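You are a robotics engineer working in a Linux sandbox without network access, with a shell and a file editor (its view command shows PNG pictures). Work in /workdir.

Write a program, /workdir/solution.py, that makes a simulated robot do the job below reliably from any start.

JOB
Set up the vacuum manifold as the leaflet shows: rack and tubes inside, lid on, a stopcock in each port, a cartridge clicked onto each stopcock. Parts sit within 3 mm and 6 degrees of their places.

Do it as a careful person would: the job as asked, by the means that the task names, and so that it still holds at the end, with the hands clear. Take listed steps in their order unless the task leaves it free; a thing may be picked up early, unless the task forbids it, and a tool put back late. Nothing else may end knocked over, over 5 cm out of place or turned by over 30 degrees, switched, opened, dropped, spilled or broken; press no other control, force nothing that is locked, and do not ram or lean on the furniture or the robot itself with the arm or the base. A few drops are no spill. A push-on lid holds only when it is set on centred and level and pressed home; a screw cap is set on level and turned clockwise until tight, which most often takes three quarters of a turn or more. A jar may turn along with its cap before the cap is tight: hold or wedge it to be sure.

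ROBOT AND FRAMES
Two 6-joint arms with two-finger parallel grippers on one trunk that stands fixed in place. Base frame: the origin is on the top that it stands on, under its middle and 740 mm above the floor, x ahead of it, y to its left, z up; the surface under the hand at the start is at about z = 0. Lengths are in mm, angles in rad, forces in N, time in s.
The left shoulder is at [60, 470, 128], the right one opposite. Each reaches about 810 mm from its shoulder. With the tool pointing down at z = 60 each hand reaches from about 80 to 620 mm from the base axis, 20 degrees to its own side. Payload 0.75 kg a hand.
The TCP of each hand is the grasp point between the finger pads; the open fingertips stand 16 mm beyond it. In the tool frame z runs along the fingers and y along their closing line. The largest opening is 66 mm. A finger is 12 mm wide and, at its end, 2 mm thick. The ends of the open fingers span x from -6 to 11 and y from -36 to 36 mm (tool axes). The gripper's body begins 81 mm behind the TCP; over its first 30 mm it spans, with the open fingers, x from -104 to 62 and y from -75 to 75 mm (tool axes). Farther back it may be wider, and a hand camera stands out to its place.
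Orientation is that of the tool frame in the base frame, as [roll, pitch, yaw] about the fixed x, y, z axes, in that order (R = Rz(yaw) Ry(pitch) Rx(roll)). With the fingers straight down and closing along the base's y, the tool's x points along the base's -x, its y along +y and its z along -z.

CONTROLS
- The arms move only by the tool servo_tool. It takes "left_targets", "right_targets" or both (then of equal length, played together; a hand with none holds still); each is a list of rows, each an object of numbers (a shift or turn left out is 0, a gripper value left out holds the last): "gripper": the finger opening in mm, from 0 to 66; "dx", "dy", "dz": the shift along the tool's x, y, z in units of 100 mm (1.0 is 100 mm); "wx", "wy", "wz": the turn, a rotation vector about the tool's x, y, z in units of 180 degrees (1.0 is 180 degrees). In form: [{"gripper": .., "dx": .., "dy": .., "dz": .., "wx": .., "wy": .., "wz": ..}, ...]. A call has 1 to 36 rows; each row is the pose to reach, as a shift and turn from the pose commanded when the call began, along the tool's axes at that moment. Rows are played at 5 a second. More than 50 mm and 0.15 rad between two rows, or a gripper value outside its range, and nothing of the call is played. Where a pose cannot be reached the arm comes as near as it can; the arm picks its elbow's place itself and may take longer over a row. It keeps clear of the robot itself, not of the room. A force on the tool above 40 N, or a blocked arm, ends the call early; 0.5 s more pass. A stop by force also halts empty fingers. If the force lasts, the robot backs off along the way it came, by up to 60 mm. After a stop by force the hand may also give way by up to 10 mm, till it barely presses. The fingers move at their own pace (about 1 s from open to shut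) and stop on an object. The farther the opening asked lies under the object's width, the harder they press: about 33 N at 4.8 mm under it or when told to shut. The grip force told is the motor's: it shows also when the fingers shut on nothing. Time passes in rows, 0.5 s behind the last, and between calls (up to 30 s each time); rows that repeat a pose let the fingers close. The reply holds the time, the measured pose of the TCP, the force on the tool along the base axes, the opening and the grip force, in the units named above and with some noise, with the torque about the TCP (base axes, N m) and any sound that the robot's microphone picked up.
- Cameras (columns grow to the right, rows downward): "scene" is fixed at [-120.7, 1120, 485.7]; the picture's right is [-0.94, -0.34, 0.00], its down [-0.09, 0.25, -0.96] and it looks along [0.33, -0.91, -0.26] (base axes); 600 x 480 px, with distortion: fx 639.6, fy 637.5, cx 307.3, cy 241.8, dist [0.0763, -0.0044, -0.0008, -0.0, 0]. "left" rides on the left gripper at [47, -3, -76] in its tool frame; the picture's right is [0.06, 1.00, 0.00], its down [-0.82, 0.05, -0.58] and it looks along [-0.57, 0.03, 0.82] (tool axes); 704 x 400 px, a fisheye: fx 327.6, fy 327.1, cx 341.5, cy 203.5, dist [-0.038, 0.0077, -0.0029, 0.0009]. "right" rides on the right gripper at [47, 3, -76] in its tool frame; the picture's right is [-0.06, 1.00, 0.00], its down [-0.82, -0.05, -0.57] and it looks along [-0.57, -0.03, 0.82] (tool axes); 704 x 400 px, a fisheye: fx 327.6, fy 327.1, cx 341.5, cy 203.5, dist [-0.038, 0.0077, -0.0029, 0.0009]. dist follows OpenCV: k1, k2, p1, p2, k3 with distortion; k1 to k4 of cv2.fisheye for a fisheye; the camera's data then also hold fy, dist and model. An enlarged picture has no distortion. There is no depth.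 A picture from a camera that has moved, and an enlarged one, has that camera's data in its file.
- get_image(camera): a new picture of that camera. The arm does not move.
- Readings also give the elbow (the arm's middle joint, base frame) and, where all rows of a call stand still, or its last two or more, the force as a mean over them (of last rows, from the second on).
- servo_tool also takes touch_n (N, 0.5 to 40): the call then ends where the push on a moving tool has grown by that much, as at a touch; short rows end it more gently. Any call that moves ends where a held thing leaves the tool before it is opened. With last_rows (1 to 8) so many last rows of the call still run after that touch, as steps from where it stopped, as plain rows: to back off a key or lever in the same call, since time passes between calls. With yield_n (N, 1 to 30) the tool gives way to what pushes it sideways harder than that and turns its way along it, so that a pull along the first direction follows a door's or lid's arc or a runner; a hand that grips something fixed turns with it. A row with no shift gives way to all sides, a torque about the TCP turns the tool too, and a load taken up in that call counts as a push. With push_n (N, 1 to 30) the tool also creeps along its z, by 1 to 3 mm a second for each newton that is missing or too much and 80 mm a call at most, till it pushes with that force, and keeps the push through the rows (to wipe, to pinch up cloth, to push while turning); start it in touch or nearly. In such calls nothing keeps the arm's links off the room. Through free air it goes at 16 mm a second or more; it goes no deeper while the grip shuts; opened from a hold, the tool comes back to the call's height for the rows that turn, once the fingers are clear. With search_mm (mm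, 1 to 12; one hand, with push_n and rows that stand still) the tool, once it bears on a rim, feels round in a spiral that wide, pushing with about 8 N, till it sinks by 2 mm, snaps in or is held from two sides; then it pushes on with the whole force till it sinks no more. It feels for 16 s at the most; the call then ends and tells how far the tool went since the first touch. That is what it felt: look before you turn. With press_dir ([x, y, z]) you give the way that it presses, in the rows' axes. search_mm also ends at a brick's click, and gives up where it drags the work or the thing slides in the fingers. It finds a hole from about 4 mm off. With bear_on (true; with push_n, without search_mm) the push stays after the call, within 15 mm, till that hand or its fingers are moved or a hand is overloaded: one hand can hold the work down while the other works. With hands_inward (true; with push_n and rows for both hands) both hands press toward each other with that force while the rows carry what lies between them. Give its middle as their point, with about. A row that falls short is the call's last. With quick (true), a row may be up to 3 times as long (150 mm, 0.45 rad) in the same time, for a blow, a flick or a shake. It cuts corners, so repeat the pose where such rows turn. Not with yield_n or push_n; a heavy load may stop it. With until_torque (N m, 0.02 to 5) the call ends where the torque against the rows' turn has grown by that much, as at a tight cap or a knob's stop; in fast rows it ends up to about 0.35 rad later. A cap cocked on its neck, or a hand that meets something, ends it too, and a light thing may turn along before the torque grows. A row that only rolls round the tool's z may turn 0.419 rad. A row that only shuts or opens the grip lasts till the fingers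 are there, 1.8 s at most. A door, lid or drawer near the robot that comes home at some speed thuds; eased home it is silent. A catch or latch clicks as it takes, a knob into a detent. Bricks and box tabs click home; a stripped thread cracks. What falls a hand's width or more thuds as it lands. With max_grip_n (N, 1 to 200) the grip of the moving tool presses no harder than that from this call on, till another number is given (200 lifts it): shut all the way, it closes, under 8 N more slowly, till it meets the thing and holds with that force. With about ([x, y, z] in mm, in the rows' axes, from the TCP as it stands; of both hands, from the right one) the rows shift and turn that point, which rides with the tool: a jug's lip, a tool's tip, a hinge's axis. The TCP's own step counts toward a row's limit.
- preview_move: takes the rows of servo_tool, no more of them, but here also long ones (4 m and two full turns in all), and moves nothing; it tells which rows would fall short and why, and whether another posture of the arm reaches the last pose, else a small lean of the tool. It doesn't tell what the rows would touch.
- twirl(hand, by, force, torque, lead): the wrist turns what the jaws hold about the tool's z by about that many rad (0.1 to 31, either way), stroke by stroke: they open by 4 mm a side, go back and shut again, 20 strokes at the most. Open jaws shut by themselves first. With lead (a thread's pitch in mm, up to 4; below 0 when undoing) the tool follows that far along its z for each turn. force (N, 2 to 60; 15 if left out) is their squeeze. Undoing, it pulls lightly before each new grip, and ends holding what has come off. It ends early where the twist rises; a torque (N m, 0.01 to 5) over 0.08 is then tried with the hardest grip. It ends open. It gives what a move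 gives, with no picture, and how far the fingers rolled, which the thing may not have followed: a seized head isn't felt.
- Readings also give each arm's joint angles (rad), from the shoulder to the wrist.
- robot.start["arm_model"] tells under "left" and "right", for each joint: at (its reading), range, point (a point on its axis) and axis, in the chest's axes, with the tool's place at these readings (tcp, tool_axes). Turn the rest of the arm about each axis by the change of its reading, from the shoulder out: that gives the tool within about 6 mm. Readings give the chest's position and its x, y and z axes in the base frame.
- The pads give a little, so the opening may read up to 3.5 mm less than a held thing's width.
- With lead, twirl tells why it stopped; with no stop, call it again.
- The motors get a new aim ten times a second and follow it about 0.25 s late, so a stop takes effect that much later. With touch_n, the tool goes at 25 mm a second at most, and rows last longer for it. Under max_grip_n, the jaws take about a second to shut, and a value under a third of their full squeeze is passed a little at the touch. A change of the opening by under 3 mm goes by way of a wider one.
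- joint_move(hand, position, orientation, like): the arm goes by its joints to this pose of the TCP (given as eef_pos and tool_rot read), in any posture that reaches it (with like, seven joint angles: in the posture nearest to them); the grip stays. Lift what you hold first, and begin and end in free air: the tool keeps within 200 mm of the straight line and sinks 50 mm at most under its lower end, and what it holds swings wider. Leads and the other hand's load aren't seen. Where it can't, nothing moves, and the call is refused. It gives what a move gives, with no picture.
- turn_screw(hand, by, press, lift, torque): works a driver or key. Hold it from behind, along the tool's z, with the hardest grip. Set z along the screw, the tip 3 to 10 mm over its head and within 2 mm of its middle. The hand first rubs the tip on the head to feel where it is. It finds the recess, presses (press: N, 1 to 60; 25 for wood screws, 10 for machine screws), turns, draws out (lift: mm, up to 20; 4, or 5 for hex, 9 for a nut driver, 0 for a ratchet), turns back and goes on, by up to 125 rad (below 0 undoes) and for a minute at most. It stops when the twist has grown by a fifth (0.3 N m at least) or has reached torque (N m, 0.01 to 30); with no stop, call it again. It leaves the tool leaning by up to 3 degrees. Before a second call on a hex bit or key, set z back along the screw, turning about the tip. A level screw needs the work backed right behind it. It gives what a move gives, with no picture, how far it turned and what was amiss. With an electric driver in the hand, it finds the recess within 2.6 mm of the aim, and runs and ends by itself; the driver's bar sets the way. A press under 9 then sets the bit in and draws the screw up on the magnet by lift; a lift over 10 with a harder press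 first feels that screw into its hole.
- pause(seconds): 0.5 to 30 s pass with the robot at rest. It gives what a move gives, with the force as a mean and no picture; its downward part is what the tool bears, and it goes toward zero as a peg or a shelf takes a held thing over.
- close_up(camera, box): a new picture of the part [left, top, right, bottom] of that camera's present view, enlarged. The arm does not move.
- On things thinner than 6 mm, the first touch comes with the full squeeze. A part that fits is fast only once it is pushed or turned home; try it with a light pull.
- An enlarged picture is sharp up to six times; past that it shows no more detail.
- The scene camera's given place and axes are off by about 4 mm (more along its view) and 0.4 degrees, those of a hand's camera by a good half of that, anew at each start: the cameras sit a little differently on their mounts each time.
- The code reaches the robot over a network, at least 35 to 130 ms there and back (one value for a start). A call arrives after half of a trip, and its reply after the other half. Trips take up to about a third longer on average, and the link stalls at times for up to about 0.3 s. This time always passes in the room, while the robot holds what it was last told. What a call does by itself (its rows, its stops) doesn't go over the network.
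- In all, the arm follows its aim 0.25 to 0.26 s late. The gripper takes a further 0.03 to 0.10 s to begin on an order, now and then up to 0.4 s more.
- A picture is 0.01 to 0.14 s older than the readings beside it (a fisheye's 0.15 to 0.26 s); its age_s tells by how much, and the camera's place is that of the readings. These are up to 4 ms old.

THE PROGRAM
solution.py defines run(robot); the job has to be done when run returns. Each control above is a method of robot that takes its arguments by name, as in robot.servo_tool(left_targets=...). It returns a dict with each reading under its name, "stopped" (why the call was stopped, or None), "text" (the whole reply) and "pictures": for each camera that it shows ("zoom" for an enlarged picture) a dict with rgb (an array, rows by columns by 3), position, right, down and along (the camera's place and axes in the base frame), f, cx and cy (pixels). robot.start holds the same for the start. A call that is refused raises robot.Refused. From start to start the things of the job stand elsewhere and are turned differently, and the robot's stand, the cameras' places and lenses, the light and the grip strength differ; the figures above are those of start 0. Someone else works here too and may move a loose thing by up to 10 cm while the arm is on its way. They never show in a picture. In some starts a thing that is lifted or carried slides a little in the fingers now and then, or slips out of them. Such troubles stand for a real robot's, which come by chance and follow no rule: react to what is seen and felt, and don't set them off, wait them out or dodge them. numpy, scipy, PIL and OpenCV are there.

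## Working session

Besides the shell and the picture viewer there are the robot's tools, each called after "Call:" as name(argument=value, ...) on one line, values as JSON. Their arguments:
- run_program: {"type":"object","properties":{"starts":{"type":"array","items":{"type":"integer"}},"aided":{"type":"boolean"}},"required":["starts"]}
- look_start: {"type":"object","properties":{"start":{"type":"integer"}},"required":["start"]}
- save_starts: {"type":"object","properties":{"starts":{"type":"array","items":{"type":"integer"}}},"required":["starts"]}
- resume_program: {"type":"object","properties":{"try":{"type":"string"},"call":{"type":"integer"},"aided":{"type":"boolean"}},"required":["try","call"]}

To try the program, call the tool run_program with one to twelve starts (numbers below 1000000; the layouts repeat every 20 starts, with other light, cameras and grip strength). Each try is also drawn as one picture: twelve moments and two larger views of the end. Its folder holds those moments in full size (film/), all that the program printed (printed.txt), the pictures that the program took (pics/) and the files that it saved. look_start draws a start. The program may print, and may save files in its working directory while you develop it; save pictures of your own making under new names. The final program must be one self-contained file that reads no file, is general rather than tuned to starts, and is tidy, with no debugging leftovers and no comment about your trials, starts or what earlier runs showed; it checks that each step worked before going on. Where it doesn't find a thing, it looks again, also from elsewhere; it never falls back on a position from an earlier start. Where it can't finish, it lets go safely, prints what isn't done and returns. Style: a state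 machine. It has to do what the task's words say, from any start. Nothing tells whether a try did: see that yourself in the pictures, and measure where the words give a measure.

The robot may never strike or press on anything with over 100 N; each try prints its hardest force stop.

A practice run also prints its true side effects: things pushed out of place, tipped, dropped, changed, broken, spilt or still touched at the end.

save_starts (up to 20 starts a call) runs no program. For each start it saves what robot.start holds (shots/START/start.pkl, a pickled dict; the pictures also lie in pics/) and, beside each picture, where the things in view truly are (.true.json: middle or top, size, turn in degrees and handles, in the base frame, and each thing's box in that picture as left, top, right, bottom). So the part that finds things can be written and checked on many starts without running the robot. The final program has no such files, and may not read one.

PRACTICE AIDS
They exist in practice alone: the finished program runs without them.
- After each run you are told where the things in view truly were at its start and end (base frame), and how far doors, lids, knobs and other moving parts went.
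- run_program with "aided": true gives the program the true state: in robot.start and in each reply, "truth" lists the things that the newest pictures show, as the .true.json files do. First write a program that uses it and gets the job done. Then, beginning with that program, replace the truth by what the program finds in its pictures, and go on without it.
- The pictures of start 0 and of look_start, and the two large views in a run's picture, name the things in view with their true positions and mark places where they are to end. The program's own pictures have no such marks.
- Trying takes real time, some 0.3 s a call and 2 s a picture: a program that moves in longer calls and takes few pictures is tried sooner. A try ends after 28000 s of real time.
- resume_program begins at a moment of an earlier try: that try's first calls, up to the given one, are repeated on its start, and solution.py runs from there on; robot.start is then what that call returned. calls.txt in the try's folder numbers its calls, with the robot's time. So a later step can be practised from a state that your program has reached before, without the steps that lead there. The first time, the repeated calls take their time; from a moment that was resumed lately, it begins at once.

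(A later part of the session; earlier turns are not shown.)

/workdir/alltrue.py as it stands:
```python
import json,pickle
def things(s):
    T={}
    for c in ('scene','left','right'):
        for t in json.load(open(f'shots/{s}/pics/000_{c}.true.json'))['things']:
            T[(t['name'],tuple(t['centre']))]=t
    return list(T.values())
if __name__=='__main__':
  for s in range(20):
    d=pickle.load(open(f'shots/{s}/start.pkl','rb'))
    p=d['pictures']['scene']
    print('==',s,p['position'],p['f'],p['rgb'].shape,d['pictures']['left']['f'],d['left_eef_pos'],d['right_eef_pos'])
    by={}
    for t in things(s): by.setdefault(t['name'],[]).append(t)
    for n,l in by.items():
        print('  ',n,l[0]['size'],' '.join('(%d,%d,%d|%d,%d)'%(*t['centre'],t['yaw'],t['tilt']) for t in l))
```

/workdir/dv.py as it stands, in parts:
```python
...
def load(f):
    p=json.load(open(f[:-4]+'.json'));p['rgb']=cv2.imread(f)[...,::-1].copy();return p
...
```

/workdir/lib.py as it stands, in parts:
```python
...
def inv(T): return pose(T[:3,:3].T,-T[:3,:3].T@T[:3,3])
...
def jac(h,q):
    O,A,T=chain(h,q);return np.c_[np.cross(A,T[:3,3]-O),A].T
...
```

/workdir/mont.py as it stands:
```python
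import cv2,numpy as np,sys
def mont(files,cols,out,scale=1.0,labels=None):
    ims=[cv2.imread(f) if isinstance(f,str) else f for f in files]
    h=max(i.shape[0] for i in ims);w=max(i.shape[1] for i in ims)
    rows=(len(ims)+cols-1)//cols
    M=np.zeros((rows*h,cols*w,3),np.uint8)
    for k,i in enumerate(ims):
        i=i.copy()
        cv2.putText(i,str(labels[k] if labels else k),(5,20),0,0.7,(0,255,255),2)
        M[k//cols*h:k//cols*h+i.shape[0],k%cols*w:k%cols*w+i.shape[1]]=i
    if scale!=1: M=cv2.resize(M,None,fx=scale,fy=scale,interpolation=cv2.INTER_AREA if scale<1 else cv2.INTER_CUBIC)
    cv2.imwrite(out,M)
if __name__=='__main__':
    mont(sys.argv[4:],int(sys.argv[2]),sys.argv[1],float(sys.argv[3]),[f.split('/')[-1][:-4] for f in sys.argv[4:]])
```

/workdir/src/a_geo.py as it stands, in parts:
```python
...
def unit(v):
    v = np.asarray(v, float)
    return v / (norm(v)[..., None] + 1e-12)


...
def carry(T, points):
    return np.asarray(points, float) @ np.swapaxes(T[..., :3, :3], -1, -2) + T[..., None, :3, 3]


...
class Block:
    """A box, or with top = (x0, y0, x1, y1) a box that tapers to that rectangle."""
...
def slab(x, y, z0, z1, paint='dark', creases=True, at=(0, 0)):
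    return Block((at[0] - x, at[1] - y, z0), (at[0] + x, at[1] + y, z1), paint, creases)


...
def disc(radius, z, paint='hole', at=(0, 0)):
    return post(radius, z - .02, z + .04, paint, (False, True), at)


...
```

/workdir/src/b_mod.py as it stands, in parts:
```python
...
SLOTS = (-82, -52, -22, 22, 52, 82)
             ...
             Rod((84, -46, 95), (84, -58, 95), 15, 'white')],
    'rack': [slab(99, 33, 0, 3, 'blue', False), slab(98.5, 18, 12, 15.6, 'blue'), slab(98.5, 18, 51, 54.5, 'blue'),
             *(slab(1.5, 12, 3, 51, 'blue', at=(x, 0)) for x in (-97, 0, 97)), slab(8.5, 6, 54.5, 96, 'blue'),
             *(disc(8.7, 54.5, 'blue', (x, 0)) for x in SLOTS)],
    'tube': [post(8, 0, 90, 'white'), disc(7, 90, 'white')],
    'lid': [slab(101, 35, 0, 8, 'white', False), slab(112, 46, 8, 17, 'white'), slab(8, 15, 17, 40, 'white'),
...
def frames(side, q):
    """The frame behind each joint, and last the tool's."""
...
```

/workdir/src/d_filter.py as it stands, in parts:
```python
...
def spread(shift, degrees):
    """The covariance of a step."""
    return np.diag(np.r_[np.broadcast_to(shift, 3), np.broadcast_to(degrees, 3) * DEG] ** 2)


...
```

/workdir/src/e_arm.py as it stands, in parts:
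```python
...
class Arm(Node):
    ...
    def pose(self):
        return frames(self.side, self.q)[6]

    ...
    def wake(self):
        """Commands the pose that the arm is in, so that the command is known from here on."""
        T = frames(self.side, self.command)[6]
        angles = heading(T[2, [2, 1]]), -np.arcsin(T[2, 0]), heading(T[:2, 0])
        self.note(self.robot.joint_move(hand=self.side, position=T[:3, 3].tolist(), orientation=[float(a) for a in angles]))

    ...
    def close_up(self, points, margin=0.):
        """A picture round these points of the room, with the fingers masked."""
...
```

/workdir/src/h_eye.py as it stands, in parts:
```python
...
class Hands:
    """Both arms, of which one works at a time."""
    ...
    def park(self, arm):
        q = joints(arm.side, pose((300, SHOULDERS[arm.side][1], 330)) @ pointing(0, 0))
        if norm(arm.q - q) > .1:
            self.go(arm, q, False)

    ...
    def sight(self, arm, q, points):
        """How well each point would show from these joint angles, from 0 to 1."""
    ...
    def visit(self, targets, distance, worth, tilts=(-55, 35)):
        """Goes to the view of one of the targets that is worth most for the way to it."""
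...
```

View /workdir/v/a.png

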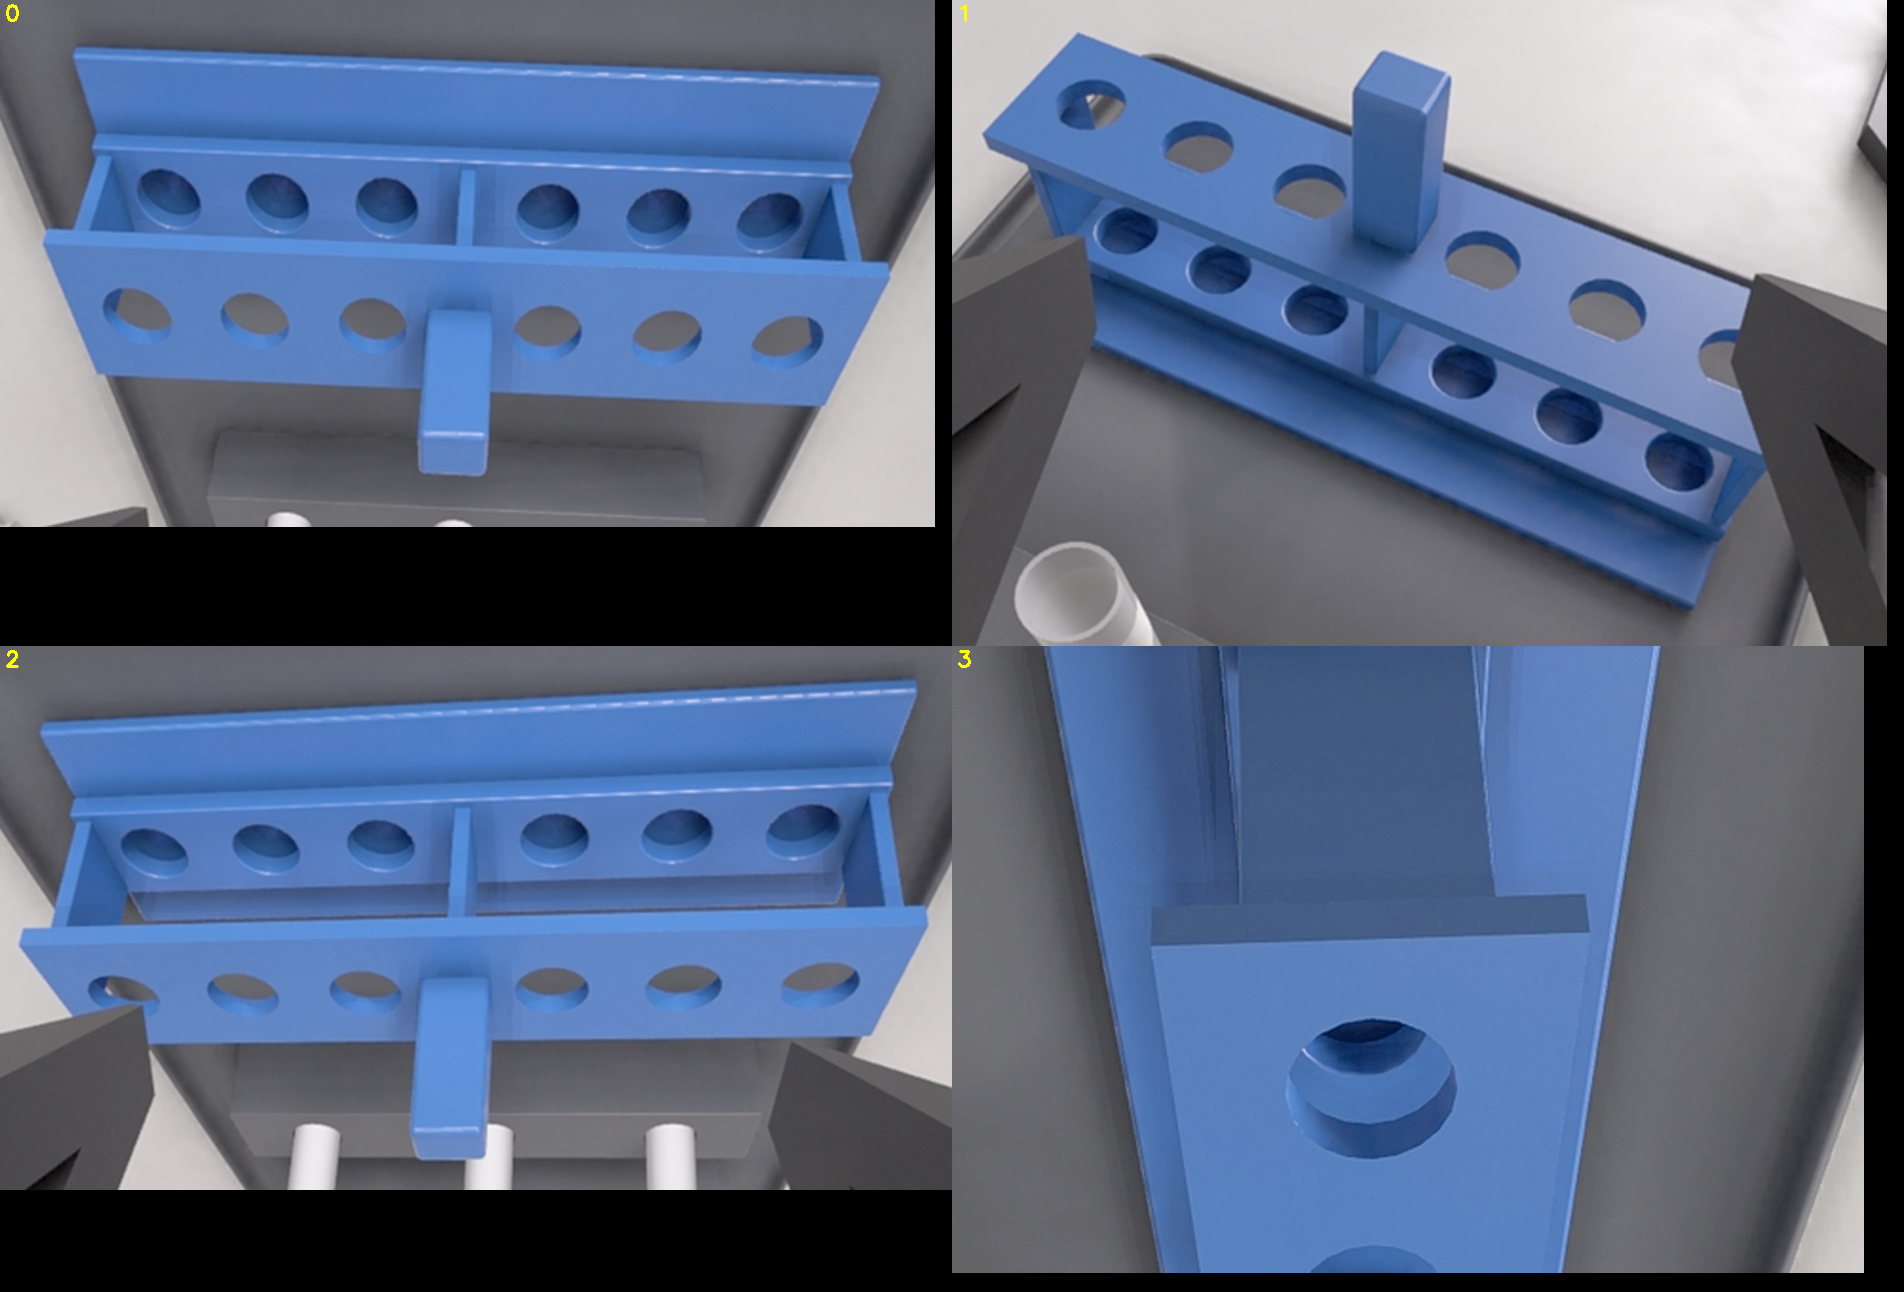

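View /workdir/v/b.png

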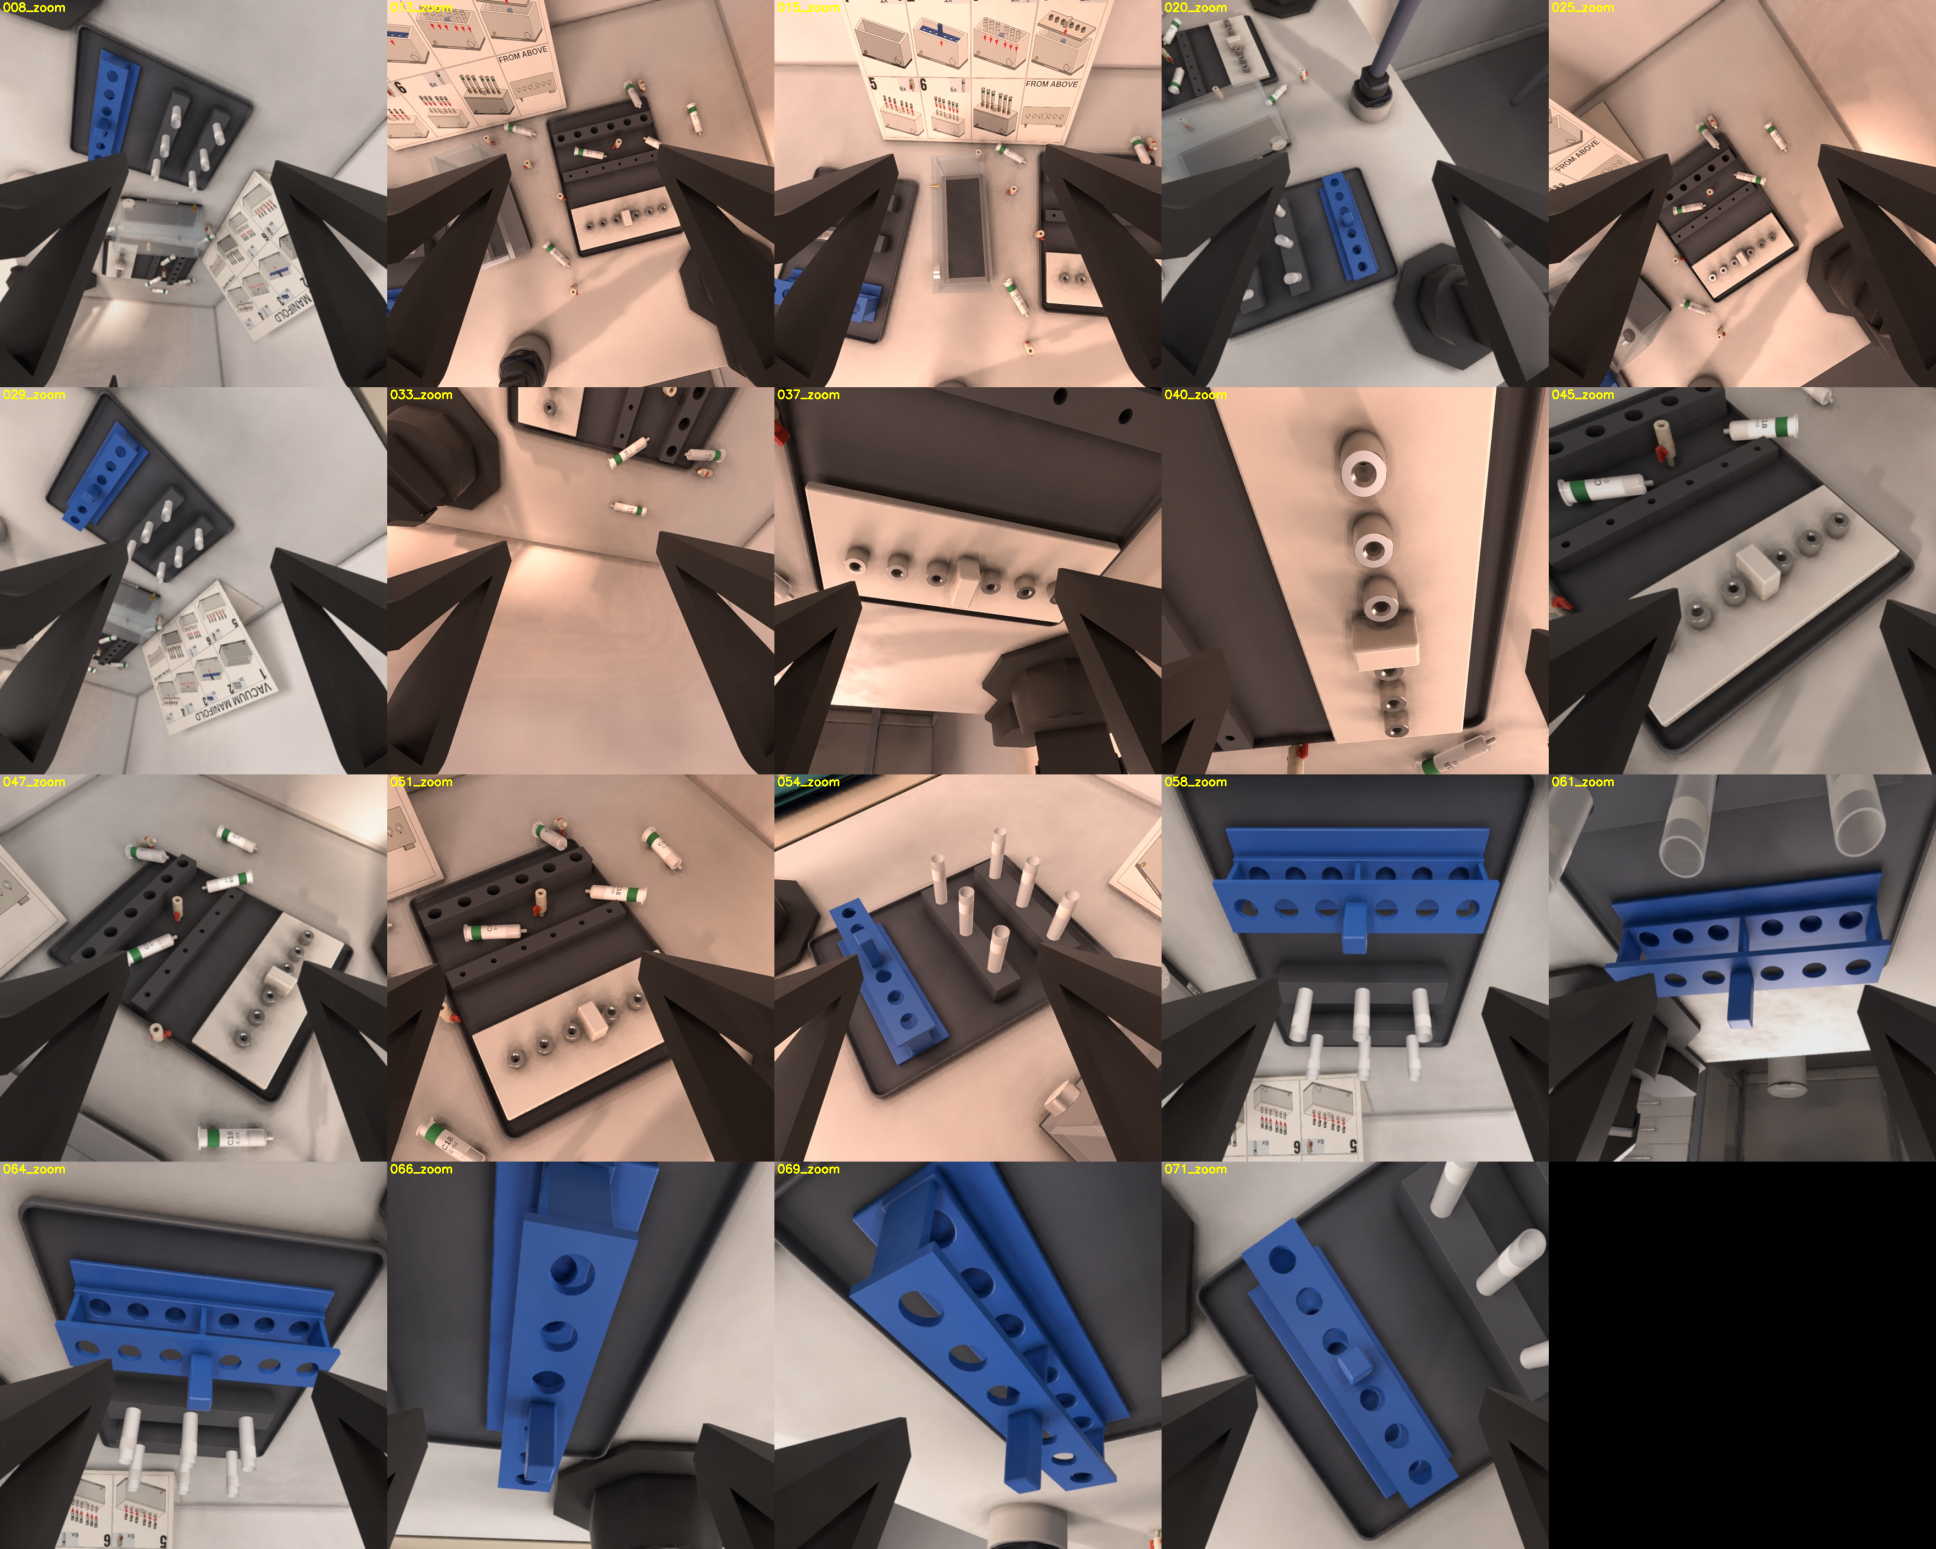

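```bash
cd /workdir; cat > bun.py <<'E'
from dv import *
from scipy.optimize import least_squares
def bundle(views,p0):
    "views: (file, offset, scale, montage offset, [(expr, u, v)])"
    names=list(p0);V=[]
    for f,off,k,mo,pts in views:
        p=load(f);uv=(np.array([q[1:] for q in pts],float)-mo+.5)/k-.5+off
        K=np.array([[p['f'],0,p['cx']],[0,p['f'],p['cy']],[0,0,1]]);ex=[compile(q[0],'','eval') for q in pts]
        P=np.array([eval(e,dict(p0)) for e in ex],float);ok,r,t=cv2.solvePnP(P,uv,K,None,flags=cv2.SOLVEPNP_SQPNP);V.append((K,uv,ex,np.r_[r.ravel(),t.ravel()]))
    def res(x):
        d=dict(zip(names,x));o=[(x[:len(names)]-list(p0.values()))*.01]
        for i,(K,uv,ex,_) in enumerate(V):
            c=x[len(names)+6*i:][:6];P=np.array([eval(e,d) for e in ex],float);o.append((cv2.projectPoints(P,c[:3],c[3:],K,None)[0][:,0]-uv).ravel())
        return np.concatenate(o)
    r=least_squares(res,np.r_[list(p0.values()),np.concatenate([v[3] for v in V])],loss='soft_l1')
    sd=np.sqrt(np.diag(np.linalg.inv(r.jac.T@r.jac)))*.5
    print({n:f'{v:.1f}±{s:.1f}' for n,v,s in zip(names,r.x,sd)},'rms',r.fun.std(),np.abs(r.fun).max());return [pose(c[3:],c[:3]) for c in r.x[len(names):].reshape(-1,6)]
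if __name__=='__main__':
  d='runs/016_start42/pics/';S=['-s3','-s2','-s1','s1','s2','s3']
  def holes(l,z,sg=1,y=0): return [(f'({sg}*{s},0,{z})',*p) for s,p in zip(S,l)]
  A=[('(99,-33,0)',76,47),('(-99,-33,0)',879,76),('(px,-py,l1)',92,149),('(-px,-py,l1)',850,177),('(px,-py,l0)',95,133),('(-px,-py,l0)',850,162),('(px,-py,t0)',47,228),('(-px,-py,t0)',888,263),('(px,-py,t1)',45,243),('(-px,-py,t1)',888,279),('(px,py,t1)',97,372),('(-px,py,t1)',824,404),('(tx,-ty,top)',419,433),('(-tx,-ty,top)',489,434),('(tx,ty,top)',419,472),('(-tx,ty,top)',486,475),('(w1,-wy,l1)',97,156),('(w0,-wy,l1)',112,156),('(wt,-wy,l1)',461,170),('(-wt,-wy,l1)',475,170),('(-w0,-wy,l1)',832,185),('(-w1,-wy,l1)',847,185)]+holes([(137,316),(255,320),(373,325),(548,332),(667,337),(787,343)],'t1',-1)+holes([(168,199),(277,203),(387,207),(548,213),(658,217),(769,222)],'l1',-1)
  B=[('(-px,py,t1)',1079,33),('(-px,-py,t1)',983,133),('(-px,-py,t0)',990,147),('(99,-33,0)',1694,607),('(-tx,ty,top)',1385,51),('(tx,ty,top)',1451,69),('(tx,-ty,top)',1428,110),('(-tx,-ty,top)',1353,90)]+holes([(1091,104),(1198,147),(1310,191),(1482,260),(1607,310)],'t1')+holes([(1128,231),(1219,270),(1315,309),(1464,372),(1569,416),(1679,462)],'l1')
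  C=[('(99,-33,0)',43,722),('(-99,-33,0)',915,680),('(px,-py,l0)',75,798),('(-px,-py,l0)',891,766),('(px,-py,l1)',72,815),('(-px,-py,l1)',891,786),('(px,-py,t0)',24,928),('(-px,-py,t0)',923,906),('(px,-py,t1)',20,946),('(-px,-py,t1)',927,925),('(-px,py,t1)',871,1035),('(tx,-ty,top)',411,1128),('(-tx,-ty,top)',487,1127),('(tx,ty,top)',413,1159),('(-tx,ty,top)',484,1159),('(99,33,b)',146,920),('(-99,33,b)',836,903)]+holes([(124,995),(243,994),(365,992),(553,988),(684,986),(820,983)],'t1',-1)+holes([(154,853),(266,849),(381,845),(555,839),(677,836),(802,832)],'l1',-1)
  bundle([(d+'056_zoom.png',(80,40),1.7,(0,0),A),(d+'059_zoom.png',(80,220),1.7,(952,0),B),(d+'061_zoom.png',(80,140),1.7,(0,646),C)],dict(px=99,py=20,l0=14,l1=18,t0=52,t1=56,tx=8,ty=7,top=96,s1=22,s2=52,s3=82,w0=94,w1=98,wt=2,wy=16,b=3))
E
python3 bun.py; ls runs/003_start4/pics runs/007_start1/pics | grep 'zoom.png' | tr '\n' ' '; python3 mont.py v/a.png 6 0.45 runs/003_start4/pics/*zoom.png runs/007_start1/pics/*zoom.png
```

```text
{'px': '97.7±0.2', 'py': '18.4±0.1', 'l0': '8.7±0.3', 'l1': '8.1±0.2', 't0': '50.3±0.3', 't1': '55.0±0.2', 'tx': '7.6±0.1', 'ty': '6.3±0.1', 'top': '96.7±0.3', 's1': '22.0±0.1', 's2': '51.8±0.1', 's3': '81.7±0.1', 'w0': '94.6±0.2', 'w1': '98.5±0.2', 'wt': '1.8±0.2', 'wy': '11.2±0.1', 'b': '-0.7±0.4'} rms 2.0569231728432364 12.710360212767256
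001_zoom.png 002_zoom.png 003_zoom.png 004_zoom.png 005_zoom.png 006_zoom.png 007_zoom.png 008_zoom.png 009_zoom.png 010_zoom.png 011_zoom.png 013_zoom.png 003_zoom.png 004_zoom.png 005_zoom.png 006_zoom.png 007_zoom.png 008_zoom.png 012_zoom.png 015_zoom.png 018_zoom.png 022_zoom.png 025_zoom.png 029_zoom.png 032_zoom.png 
```

View /workdir/v/a.png

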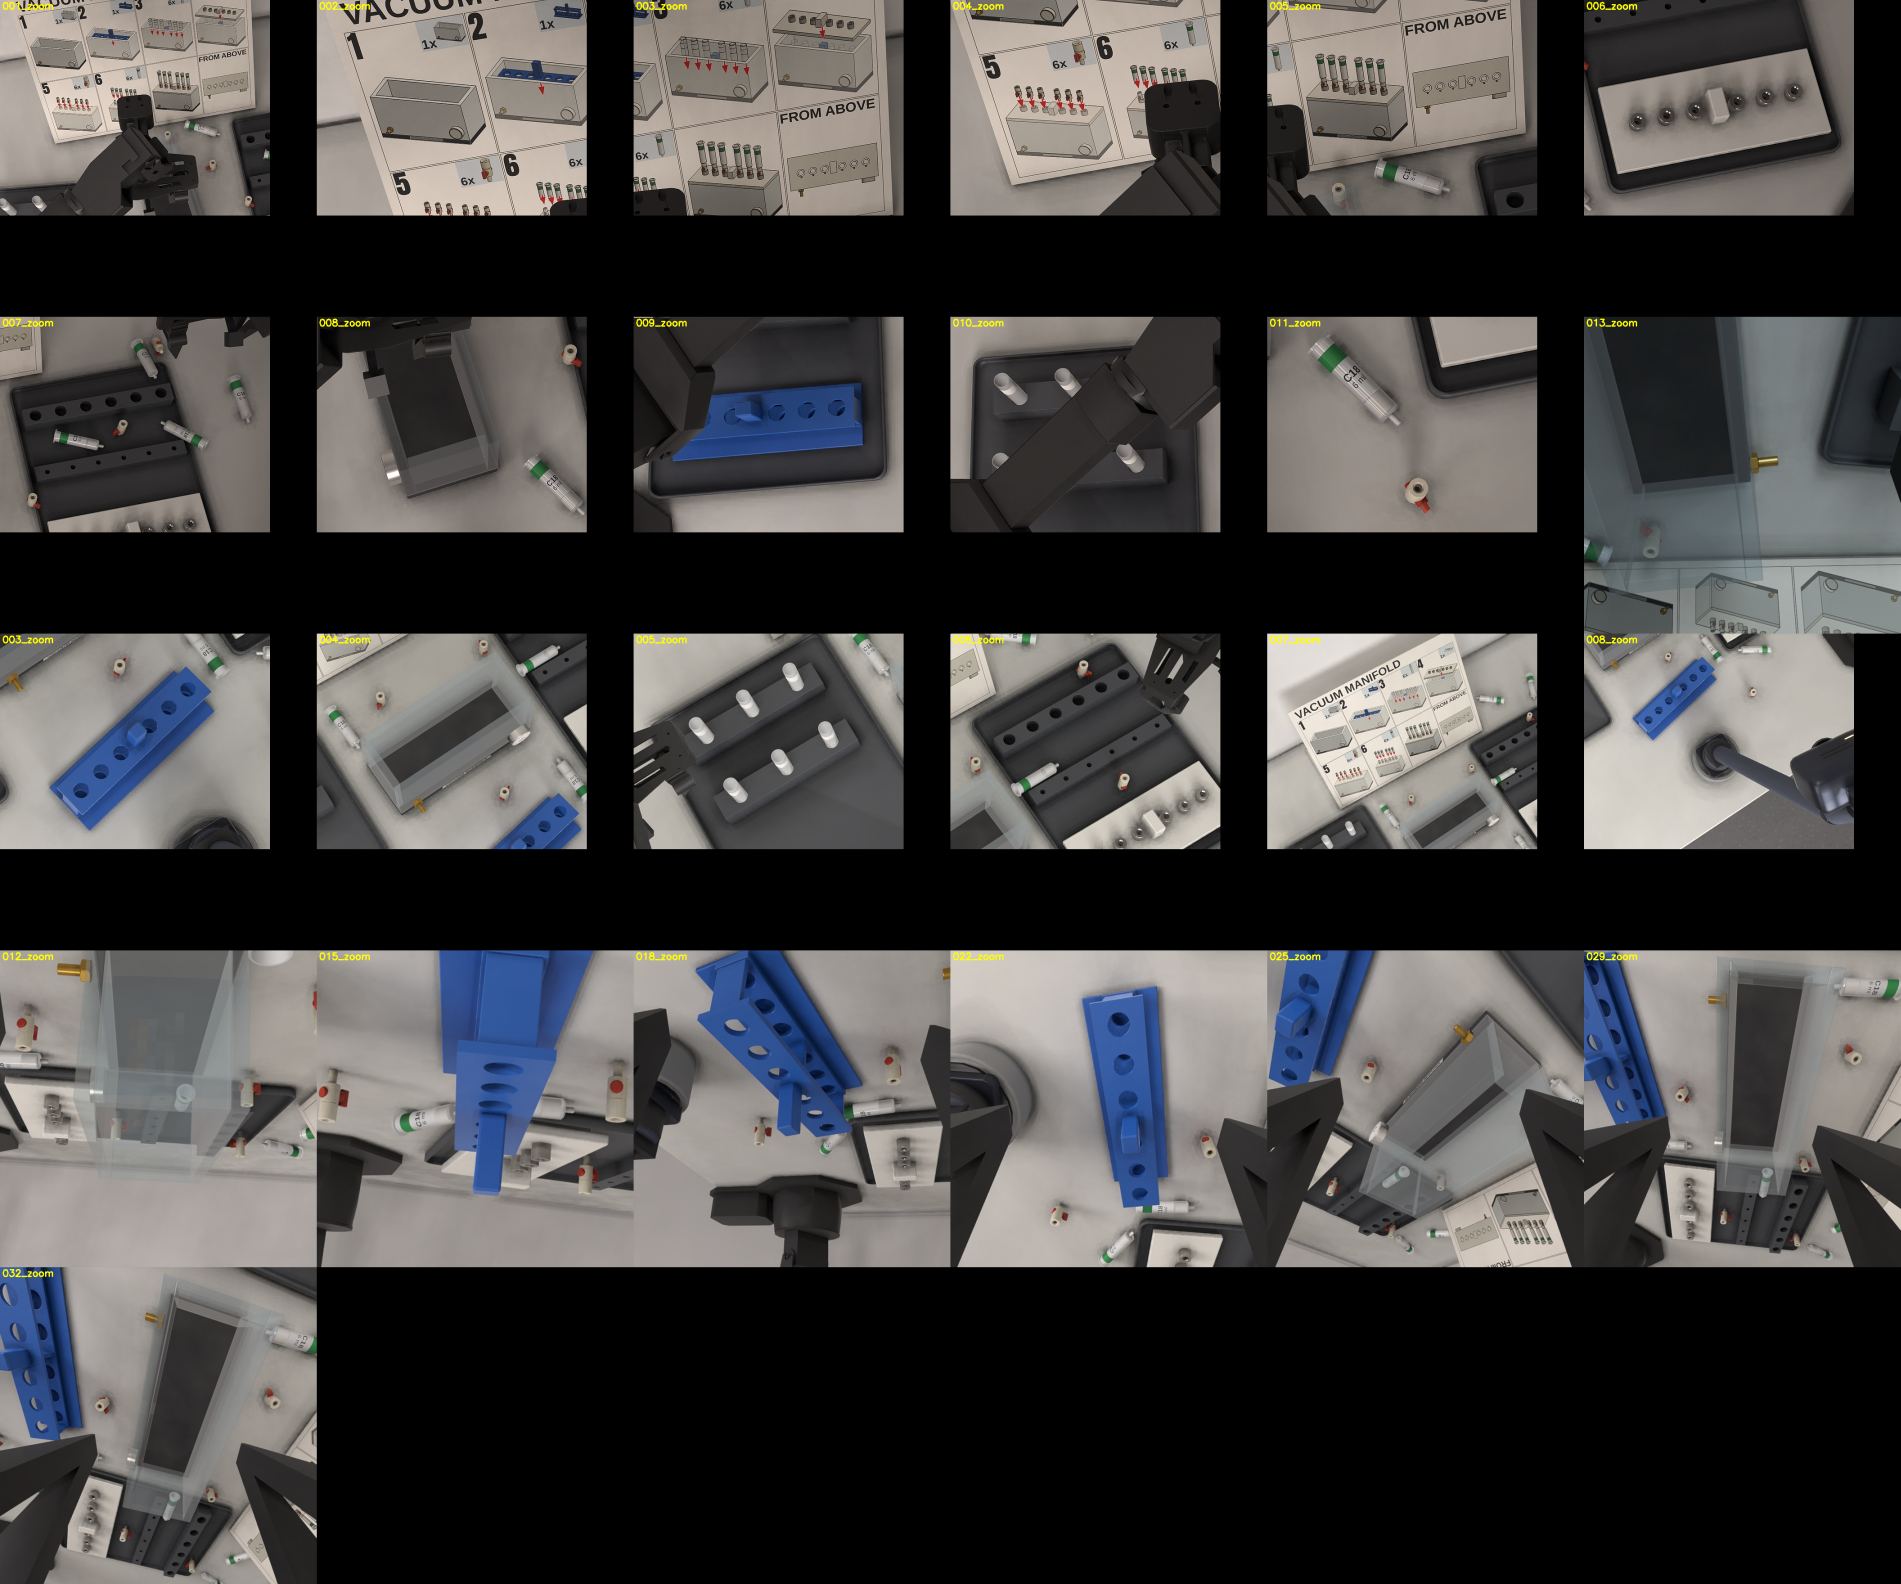

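```bash
cd /workdir; sed -i 's/(px,-py,l/(qx,-qy,l/g; s/(-px,-py,l/(-qx,-qy,l/g; s/dict(px=99,/dict(qx=99,qy=15,px=99,/' bun.py; python3 bun.py
cat > solution.py <<'E'
import sys; sys.path.insert(0,'/workdir')
from dv import *
import os
from alltrue import things
def run(robot):
    h=Hands(robot);w=h.world;log=[]
    ROOM.append(Block((470,-230,0),(760,230,275),top=(610,-230,760,230)))
    st=int(os.getcwd().split('start')[1]);os.chdir('/workdir');T=things(st%20)
    for t in T:
        k={'vacuum tank':'tank','collection rack':'rack','manifold lid':'lid','collection tube':'tube'}.get(t['name'])
        if k: w.add(k,None,pose((*t['centre'][:2],t['foot_top_z'][0]),Z*t['yaw']*DEG)@pose((0,10*(k=='tank'),0)),spread(1,.5))
    for a in h.arms: a.wake();h.park(a)
    w.clutter=110
    def orbit(kind,d,views):
        th=w.the(kind)
        for az,el in views:
            want=th.pose[:3,:3]@np.array([np.cos(az*DEG)*np.cos(el*DEG),np.sin(az*DEG)*np.cos(el*DEG),np.sin(el*DEG)]);pts=carry(th.pose,th.box.corners*.95)
            def worth(a,q):
                C=frames(a.side,q)[6]@a.mount
                return np.exp(12*unit(C[:3,3]-th.middle)@want)*(.01+(h.sight(a,q,pts+(C[:3,3]-pts)*.5)>0).mean()**4)
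            try: h.visit(np.array([th.middle]),d,worth,(-70,60)).close_up(pts,8)
            except Trouble as e: print(e)
    orbit('tank',320,((-90,30),(-50,45),(-130,45),(-90,65),(0,85),(0,50),(180,50),(90,50)))
E
```

```text
{'qx': '99.3±0.2', 'qy': '13.3±0.2', 'px': '99.1±0.2', 'py': '19.7±0.1', 'l0': '2.9±0.3', 'l1': '8.8±0.2', 't0': '49.5±0.2', 't1': '54.2±0.2', 'tx': '7.8±0.1', 'ty': '6.8±0.1', 'top': '95.1±0.2', 's1': '22.2±0.1', 's2': '52.3±0.1', 's3': '82.4±0.1', 'w0': '94.8±0.2', 'w1': '98.8±0.2', 'wt': '1.8±0.2', 'wy': '11.2±0.1', 'b': '2.3±0.4'} rms 0.6774155690337896 3.31542261556865
```

Call:
run_program(starts=[41,44])

```text
start 41: the program crashed; ended at 0 s after 0 calls; force stops 0; side effects: none; picture: runs/017_start41/film.png
truly, at the start (base frame, mm): vacuum tank middle [334.0, -5.0, 61.0], turned -87.0 degrees; collection rack middle [155.0, 2.0, 48.0], turned -78.0 degrees; collection tube middle [363.0, 332.0, 49.0], turned -89.0 degrees; collection tube middle [364.0, 270.0, 49.0], turned -89.0 degrees; collection tube middle [365.0, 208.0, 49.0], turned -89.0 degrees; collection tube middle [448.0, 333.0, 49.0], turned -89.0 degrees; collection tube middle [449.0, 271.0, 49.0], turned -89.0 degrees; collection tube middle [450.0, 209.0, 49.0], turned -89.0 degrees; manifold lid middle [245.0, -280.0, 24.0], turned -90.0 degrees; stopcock middle [451.0, 46.0, 19.0], turned -142.0 degrees; stopcock middle [76.0, -149.0, 19.0], turned 59.0 degrees; stopcock middle [447.0, -127.0, 19.0], turned 83.0 degrees; stopcock middle [241.0, -36.0, 19.0], turned 27.0 degrees; stopcock middle [321.0, -284.0, 23.0], turned 68.0 degrees; stopcock middle [485.0, -334.0, 23.0], turned -62.0 degrees; extraction cartridge middle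 [446.0, 109.0, 9.0], turned -85.0 degrees
truly, at the end (base frame, mm): vacuum tank middle [334.0, -5.0, 61.0], turned -87.0 degrees; collection rack middle [155.0, 2.0, 48.0], turned -78.0 degrees; collection tube middle [363.0, 332.0, 49.0], turned -89.0 degrees; collection tube middle [364.0, 270.0, 49.0], turned -89.0 degrees; collection tube middle [365.0, 208.0, 49.0], turned -89.0 degrees; collection tube middle [448.0, 333.0, 49.0], turned -89.0 degrees; collection tube middle [449.0, 271.0, 49.0], turned -89.0 degrees; collection tube middle [450.0, 209.0, 49.0], turned -89.0 degrees; manifold lid middle [245.0, -280.0, 24.0], turned -90.0 degrees; stopcock middle [451.0, 46.0, 19.0], turned -142.0 degrees; stopcock middle [76.0, -149.0, 19.0], turned 59.0 degrees; stopcock middle [447.0, -127.0, 19.0], turned 83.0 degrees; stopcock middle [241.0, -36.0, 19.0], turned 27.0 degrees; stopcock middle [321.0, -284.0, 23.0], turned 68.0 degrees; stopcock middle [485.0, -334.0, 23.0], turned -62.0 degrees; extraction cartridge middle [446.0, 109.0, 9.0], turned -85.0 degrees
Traceback (most recent call last):
  File "solution.py", line 12, in run
    for a in h.arms: a.wake();h.park(a)
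                     ~~~~~~^^
  File "/workdir/src/e_arm.py", line 73, in wake
    self.note(self.robot.joint_move(hand=self.side, position=T[:3, 3].tolist(), orientation=[float(a) for a in angles]))
              ~~~~~~~~~~~~~~~~~~~~~^^^^^^^^^^^^^^^^^^^^^^^^^^^^^^^^^^^^^^^^^^^^^^^^^^^^^^^^^^^^^^^^^^^^^^^^^^^^^^^^^^^^
FileNotFoundError: [Errno 2] No such file or directory: '.link/new'

start 44: the program crashed; ended at 0 s after 0 calls; force stops 0; side effects: none; picture: runs/017_start44/film.png
truly, at the start (base frame, mm): vacuum tank middle [333.0, 7.0, 61.0], turned -173.0 degrees; collection rack middle [181.0, 258.0, 52.0], turned -96.0 degrees; collection tube middle [302.0, 307.0, 49.0], turned -96.0 degrees; collection tube middle [295.0, 245.0, 49.0], turned -96.0 degrees; collection tube middle [288.0, 184.0, 49.0], turned -96.0 degrees; collection tube middle [386.0, 297.0, 49.0], turned -96.0 degrees; collection tube middle [380.0, 236.0, 49.0], turned -96.0 degrees; collection tube middle [373.0, 174.0, 49.0], turned -96.0 degrees; manifold lid middle [245.0, -280.0, 24.0], turned -90.0 degrees; stopcock middle [120.0, -135.0, 19.0], turned -70.0 degrees; stopcock middle [531.0, -397.0, 12.0], turned 85.0 degrees; stopcock middle [412.0, -96.0, 19.0], turned -167.0 degrees; stopcock middle [487.0, -26.0, 19.0], turned -56.0 degrees; stopcock middle [406.0, -301.0, 23.0], turned -155.0 degrees; stopcock middle [322.0, -156.0, 19.0], turned -49.0 degrees; extraction cartridge middle [405.0, -242.0, 12.0], turned -23.0 degrees
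truly, at the end (base frame, mm): vacuum tank middle [333.0, 7.0, 61.0], turned -173.0 degrees; collection rack middle [181.0, 258.0, 52.0], turned -96.0 degrees; collection tube middle [302.0, 307.0, 49.0], turned -96.0 degrees; collection tube middle [295.0, 245.0, 49.0], turned -96.0 degrees; collection tube middle [288.0, 184.0, 49.0], turned -96.0 degrees; collection tube middle [386.0, 297.0, 49.0], turned -96.0 degrees; collection tube middle [380.0, 236.0, 49.0], turned -96.0 degrees; collection tube middle [373.0, 174.0, 49.0], turned -96.0 degrees; manifold lid middle [245.0, -280.0, 24.0], turned -90.0 degrees; stopcock middle [120.0, -135.0, 19.0], turned -70.0 degrees; stopcock middle [531.0, -397.0, 12.0], turned 85.0 degrees; stopcock middle [412.0, -96.0, 19.0], turned -167.0 degrees; stopcock middle [487.0, -26.0, 19.0], turned -56.0 degrees; stopcock middle [406.0, -301.0, 23.0], turned -155.0 degrees; stopcock middle [322.0, -156.0, 19.0], turned -49.0 degrees; extraction cartridge middle [405.0, -242.0, 12.0], turned -23.0 degrees
Traceback (most recent call last):
  File "solution.py", line 12, in run
    for a in h.arms: a.wake();h.park(a)
                     ~~~~~~^^
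  File "/workdir/src/e_arm.py", line 73, in wake
    self.note(self.robot.joint_move(hand=self.side, position=T[:3, 3].tolist(), orientation=[float(a) for a in angles]))
              ~~~~~~~~~~~~~~~~~~~~~^^^^^^^^^^^^^^^^^^^^^^^^^^^^^^^^^^^^^^^^^^^^^^^^^^^^^^^^^^^^^^^^^^^^^^^^^^^^^^^^^^^^
FileNotFoundError: [Errno 2] No such file or directory: '.link/new'
```

```bash
cd /workdir; sed -i "s#f'shots/#f'/workdir/shots/#" alltrue.py; sed -i "s#os.chdir('/workdir');##" solution.py
python3 - <<'E'
s=open('src/b_mod.py').read()
a=s.index("    'rack': [");b=s.index("    'tube': [")
s=s[:a]+"""    'rack': [slab(99, 33, 0, 4, 'blue'), slab(99, 13.3, 4, 10, 'blue'), slab(99, 19.8, 50.6, 55, 'blue'),
             *(slab(2, 11.2, 10, 50.6, 'blue', at=(x, 0)) for x in (-97, 0, 97)), slab(8, 7, 55, 96, 'blue'),
             *(disc(8.4, z, 'blue', (x, 0)) for x in SLOTS for z in (10, 55))],
"""+s[b:]
open('src/b_mod.py','w').write(s)
E
```

```text
(no output)
```

Call:
run_program(starts=[41,44])

```text
start 41: the program ran to its end; ended at 65 s after 24 calls; force stops 0; side effects: none; picture: runs/018_start41/film.png
truly, at the start (base frame, mm): vacuum tank middle [334.0, -5.0, 61.0], turned -87.0 degrees; collection rack middle [155.0, 2.0, 48.0], turned -78.0 degrees; collection tube middle [363.0, 332.0, 49.0], turned -89.0 degrees; collection tube middle [364.0, 270.0, 49.0], turned -89.0 degrees; collection tube middle [365.0, 208.0, 49.0], turned -89.0 degrees; collection tube middle [448.0, 333.0, 49.0], turned -89.0 degrees; collection tube middle [449.0, 271.0, 49.0], turned -89.0 degrees; collection tube middle [450.0, 209.0, 49.0], turned -89.0 degrees; manifold lid middle [245.0, -280.0, 24.0], turned -90.0 degrees; stopcock middle [451.0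, 46.0, 19.0], turned -142.0 degrees; stopcock middle [76.0, -149.0, 19.0], turned 59.0 degrees; stopcock middle [447.0, -127.0, 19.0], turned 83.0 degrees; stopcock middle [241.0, -36.0, 19.0], turned 27.0 degrees; stopcock middle [321.0, -284.0, 23.0], turned 68.0 degrees; stopcock middle [485.0, -334.0, 23.0], turned -62.0 degrees; extraction cartridge middle [446.0, 109.0, 9.0], turned -85.0 degrees
truly, at the end (base frame, mm): vacuum tank middle [334.0, -5.0, 61.0], turned -87.0 degrees; collection rack middle [155.0, 2.0, 48.0], turned -78.0 degrees; collection tube middle [363.0, 332.0, 49.0], turned -89.0 degrees; collection tube middle [364.0, 270.0, 49.0], turned -89.0 degrees; collection tube middle [365.0, 208.0, 49.0], turned -89.0 degrees; collection tube middle [448.0, 333.0, 49.0], turned -89.0 degrees; collection tube middle [449.0, 271.0, 49.0], turned -89.0 degrees; collection tube middle [450.0, 209.0, 49.0], turned -89.0 degrees; manifold lid middle [245.0, -280.0, 24.0], turned -90.0 degrees; stopcock middle [451.0, 46.0, 19.0], turned -142.0 degrees; stopcock middle [76.0, -149.0, 19.0], turned 59.0 degrees; stopcock middle [447.0, -127.0, 19.0], turned 83.0 degrees; stopcock middle [241.0, -36.0, 19.0], turned 27.0 degrees; stopcock middle [321.0, -284.0, 23.0], turned 68.0 degrees; stopcock middle [485.0, -334.0, 23.0], turned -62.0 degrees; extraction cartridge middle [446.0, 109.0, 9.0], turned -85.0 degrees

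start 44: the program ran to its end; ended at 65 s after 24 calls; force stops 0; side effects: none; picture: runs/018_start44/film.png
truly, at the start (base frame, mm): vacuum tank middle [333.0, 7.0, 61.0], turned -173.0 degrees; collection rack middle [181.0, 258.0, 52.0], turned -96.0 degrees; collection tube middle [302.0, 307.0, 49.0], turned -96.0 degrees; collection tube middle [295.0, 245.0, 49.0], turned -96.0 degrees; collection tube middle [288.0, 184.0, 49.0], turned -96.0 degrees; collection tube middle [386.0, 297.0, 49.0], turned -96.0 degrees; collection tube middle [380.0, 236.0, 49.0], turned -96.0 degrees; collection tube middle [373.0, 174.0, 49.0], turned -96.0 degrees; manifold lid middle [245.0, -280.0, 24.0], turned -90.0 degrees; stopcock middle [120.0, -135.0, 19.0], turned -70.0 degrees; stopcock middle [531.0, -397.0, 12.0], turned 85.0 degrees; stopcock middle [412.0, -96.0, 19.0], turned -167.0 degrees; stopcock middle [487.0, -26.0, 19.0], turned -56.0 degrees; stopcock middle [406.0, -301.0, 23.0], turned -155.0 degrees; stopcock middle [322.0, -156.0, 19.0], turned -49.0 degrees; extraction cartridge middle [405.0, -242.0, 12.0], turned -23.0 degrees
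truly, at the end (base frame, mm): vacuum tank middle [333.0, 7.0, 61.0], turned -173.0 degrees; collection rack middle [181.0, 258.0, 52.0], turned -96.0 degrees; collection tube middle [302.0, 307.0, 49.0], turned -96.0 degrees; collection tube middle [295.0, 245.0, 49.0], turned -96.0 degrees; collection tube middle [288.0, 184.0, 49.0], turned -96.0 degrees; collection tube middle [386.0, 297.0, 49.0], turned -96.0 degrees; collection tube middle [380.0, 236.0, 49.0], turned -96.0 degrees; collection tube middle [373.0, 174.0, 49.0], turned -96.0 degrees; manifold lid middle [245.0, -280.0, 24.0], turned -90.0 degrees; stopcock middle [120.0, -135.0, 19.0], turned -70.0 degrees; stopcock middle [531.0, -397.0, 12.0], turned 85.0 degrees; stopcock middle [412.0, -96.0, 19.0], turned -167.0 degrees; stopcock middle [487.0, -26.0, 19.0], turned -56.0 degrees; stopcock middle [406.0, -301.0, 23.0], turned -155.0 degrees; stopcock middle [322.0, -156.0, 19.0], turned -49.0 degrees; extraction cartridge middle [405.0, -242.0, 12.0], turned -23.0 degrees
```

```bash
cd /workdir; python3 mont.py v/a.png 4 0.68 runs/018_start41/pics/*zoom.png runs/018_start44/pics/*zoom.png
```

```text
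(no output)
```

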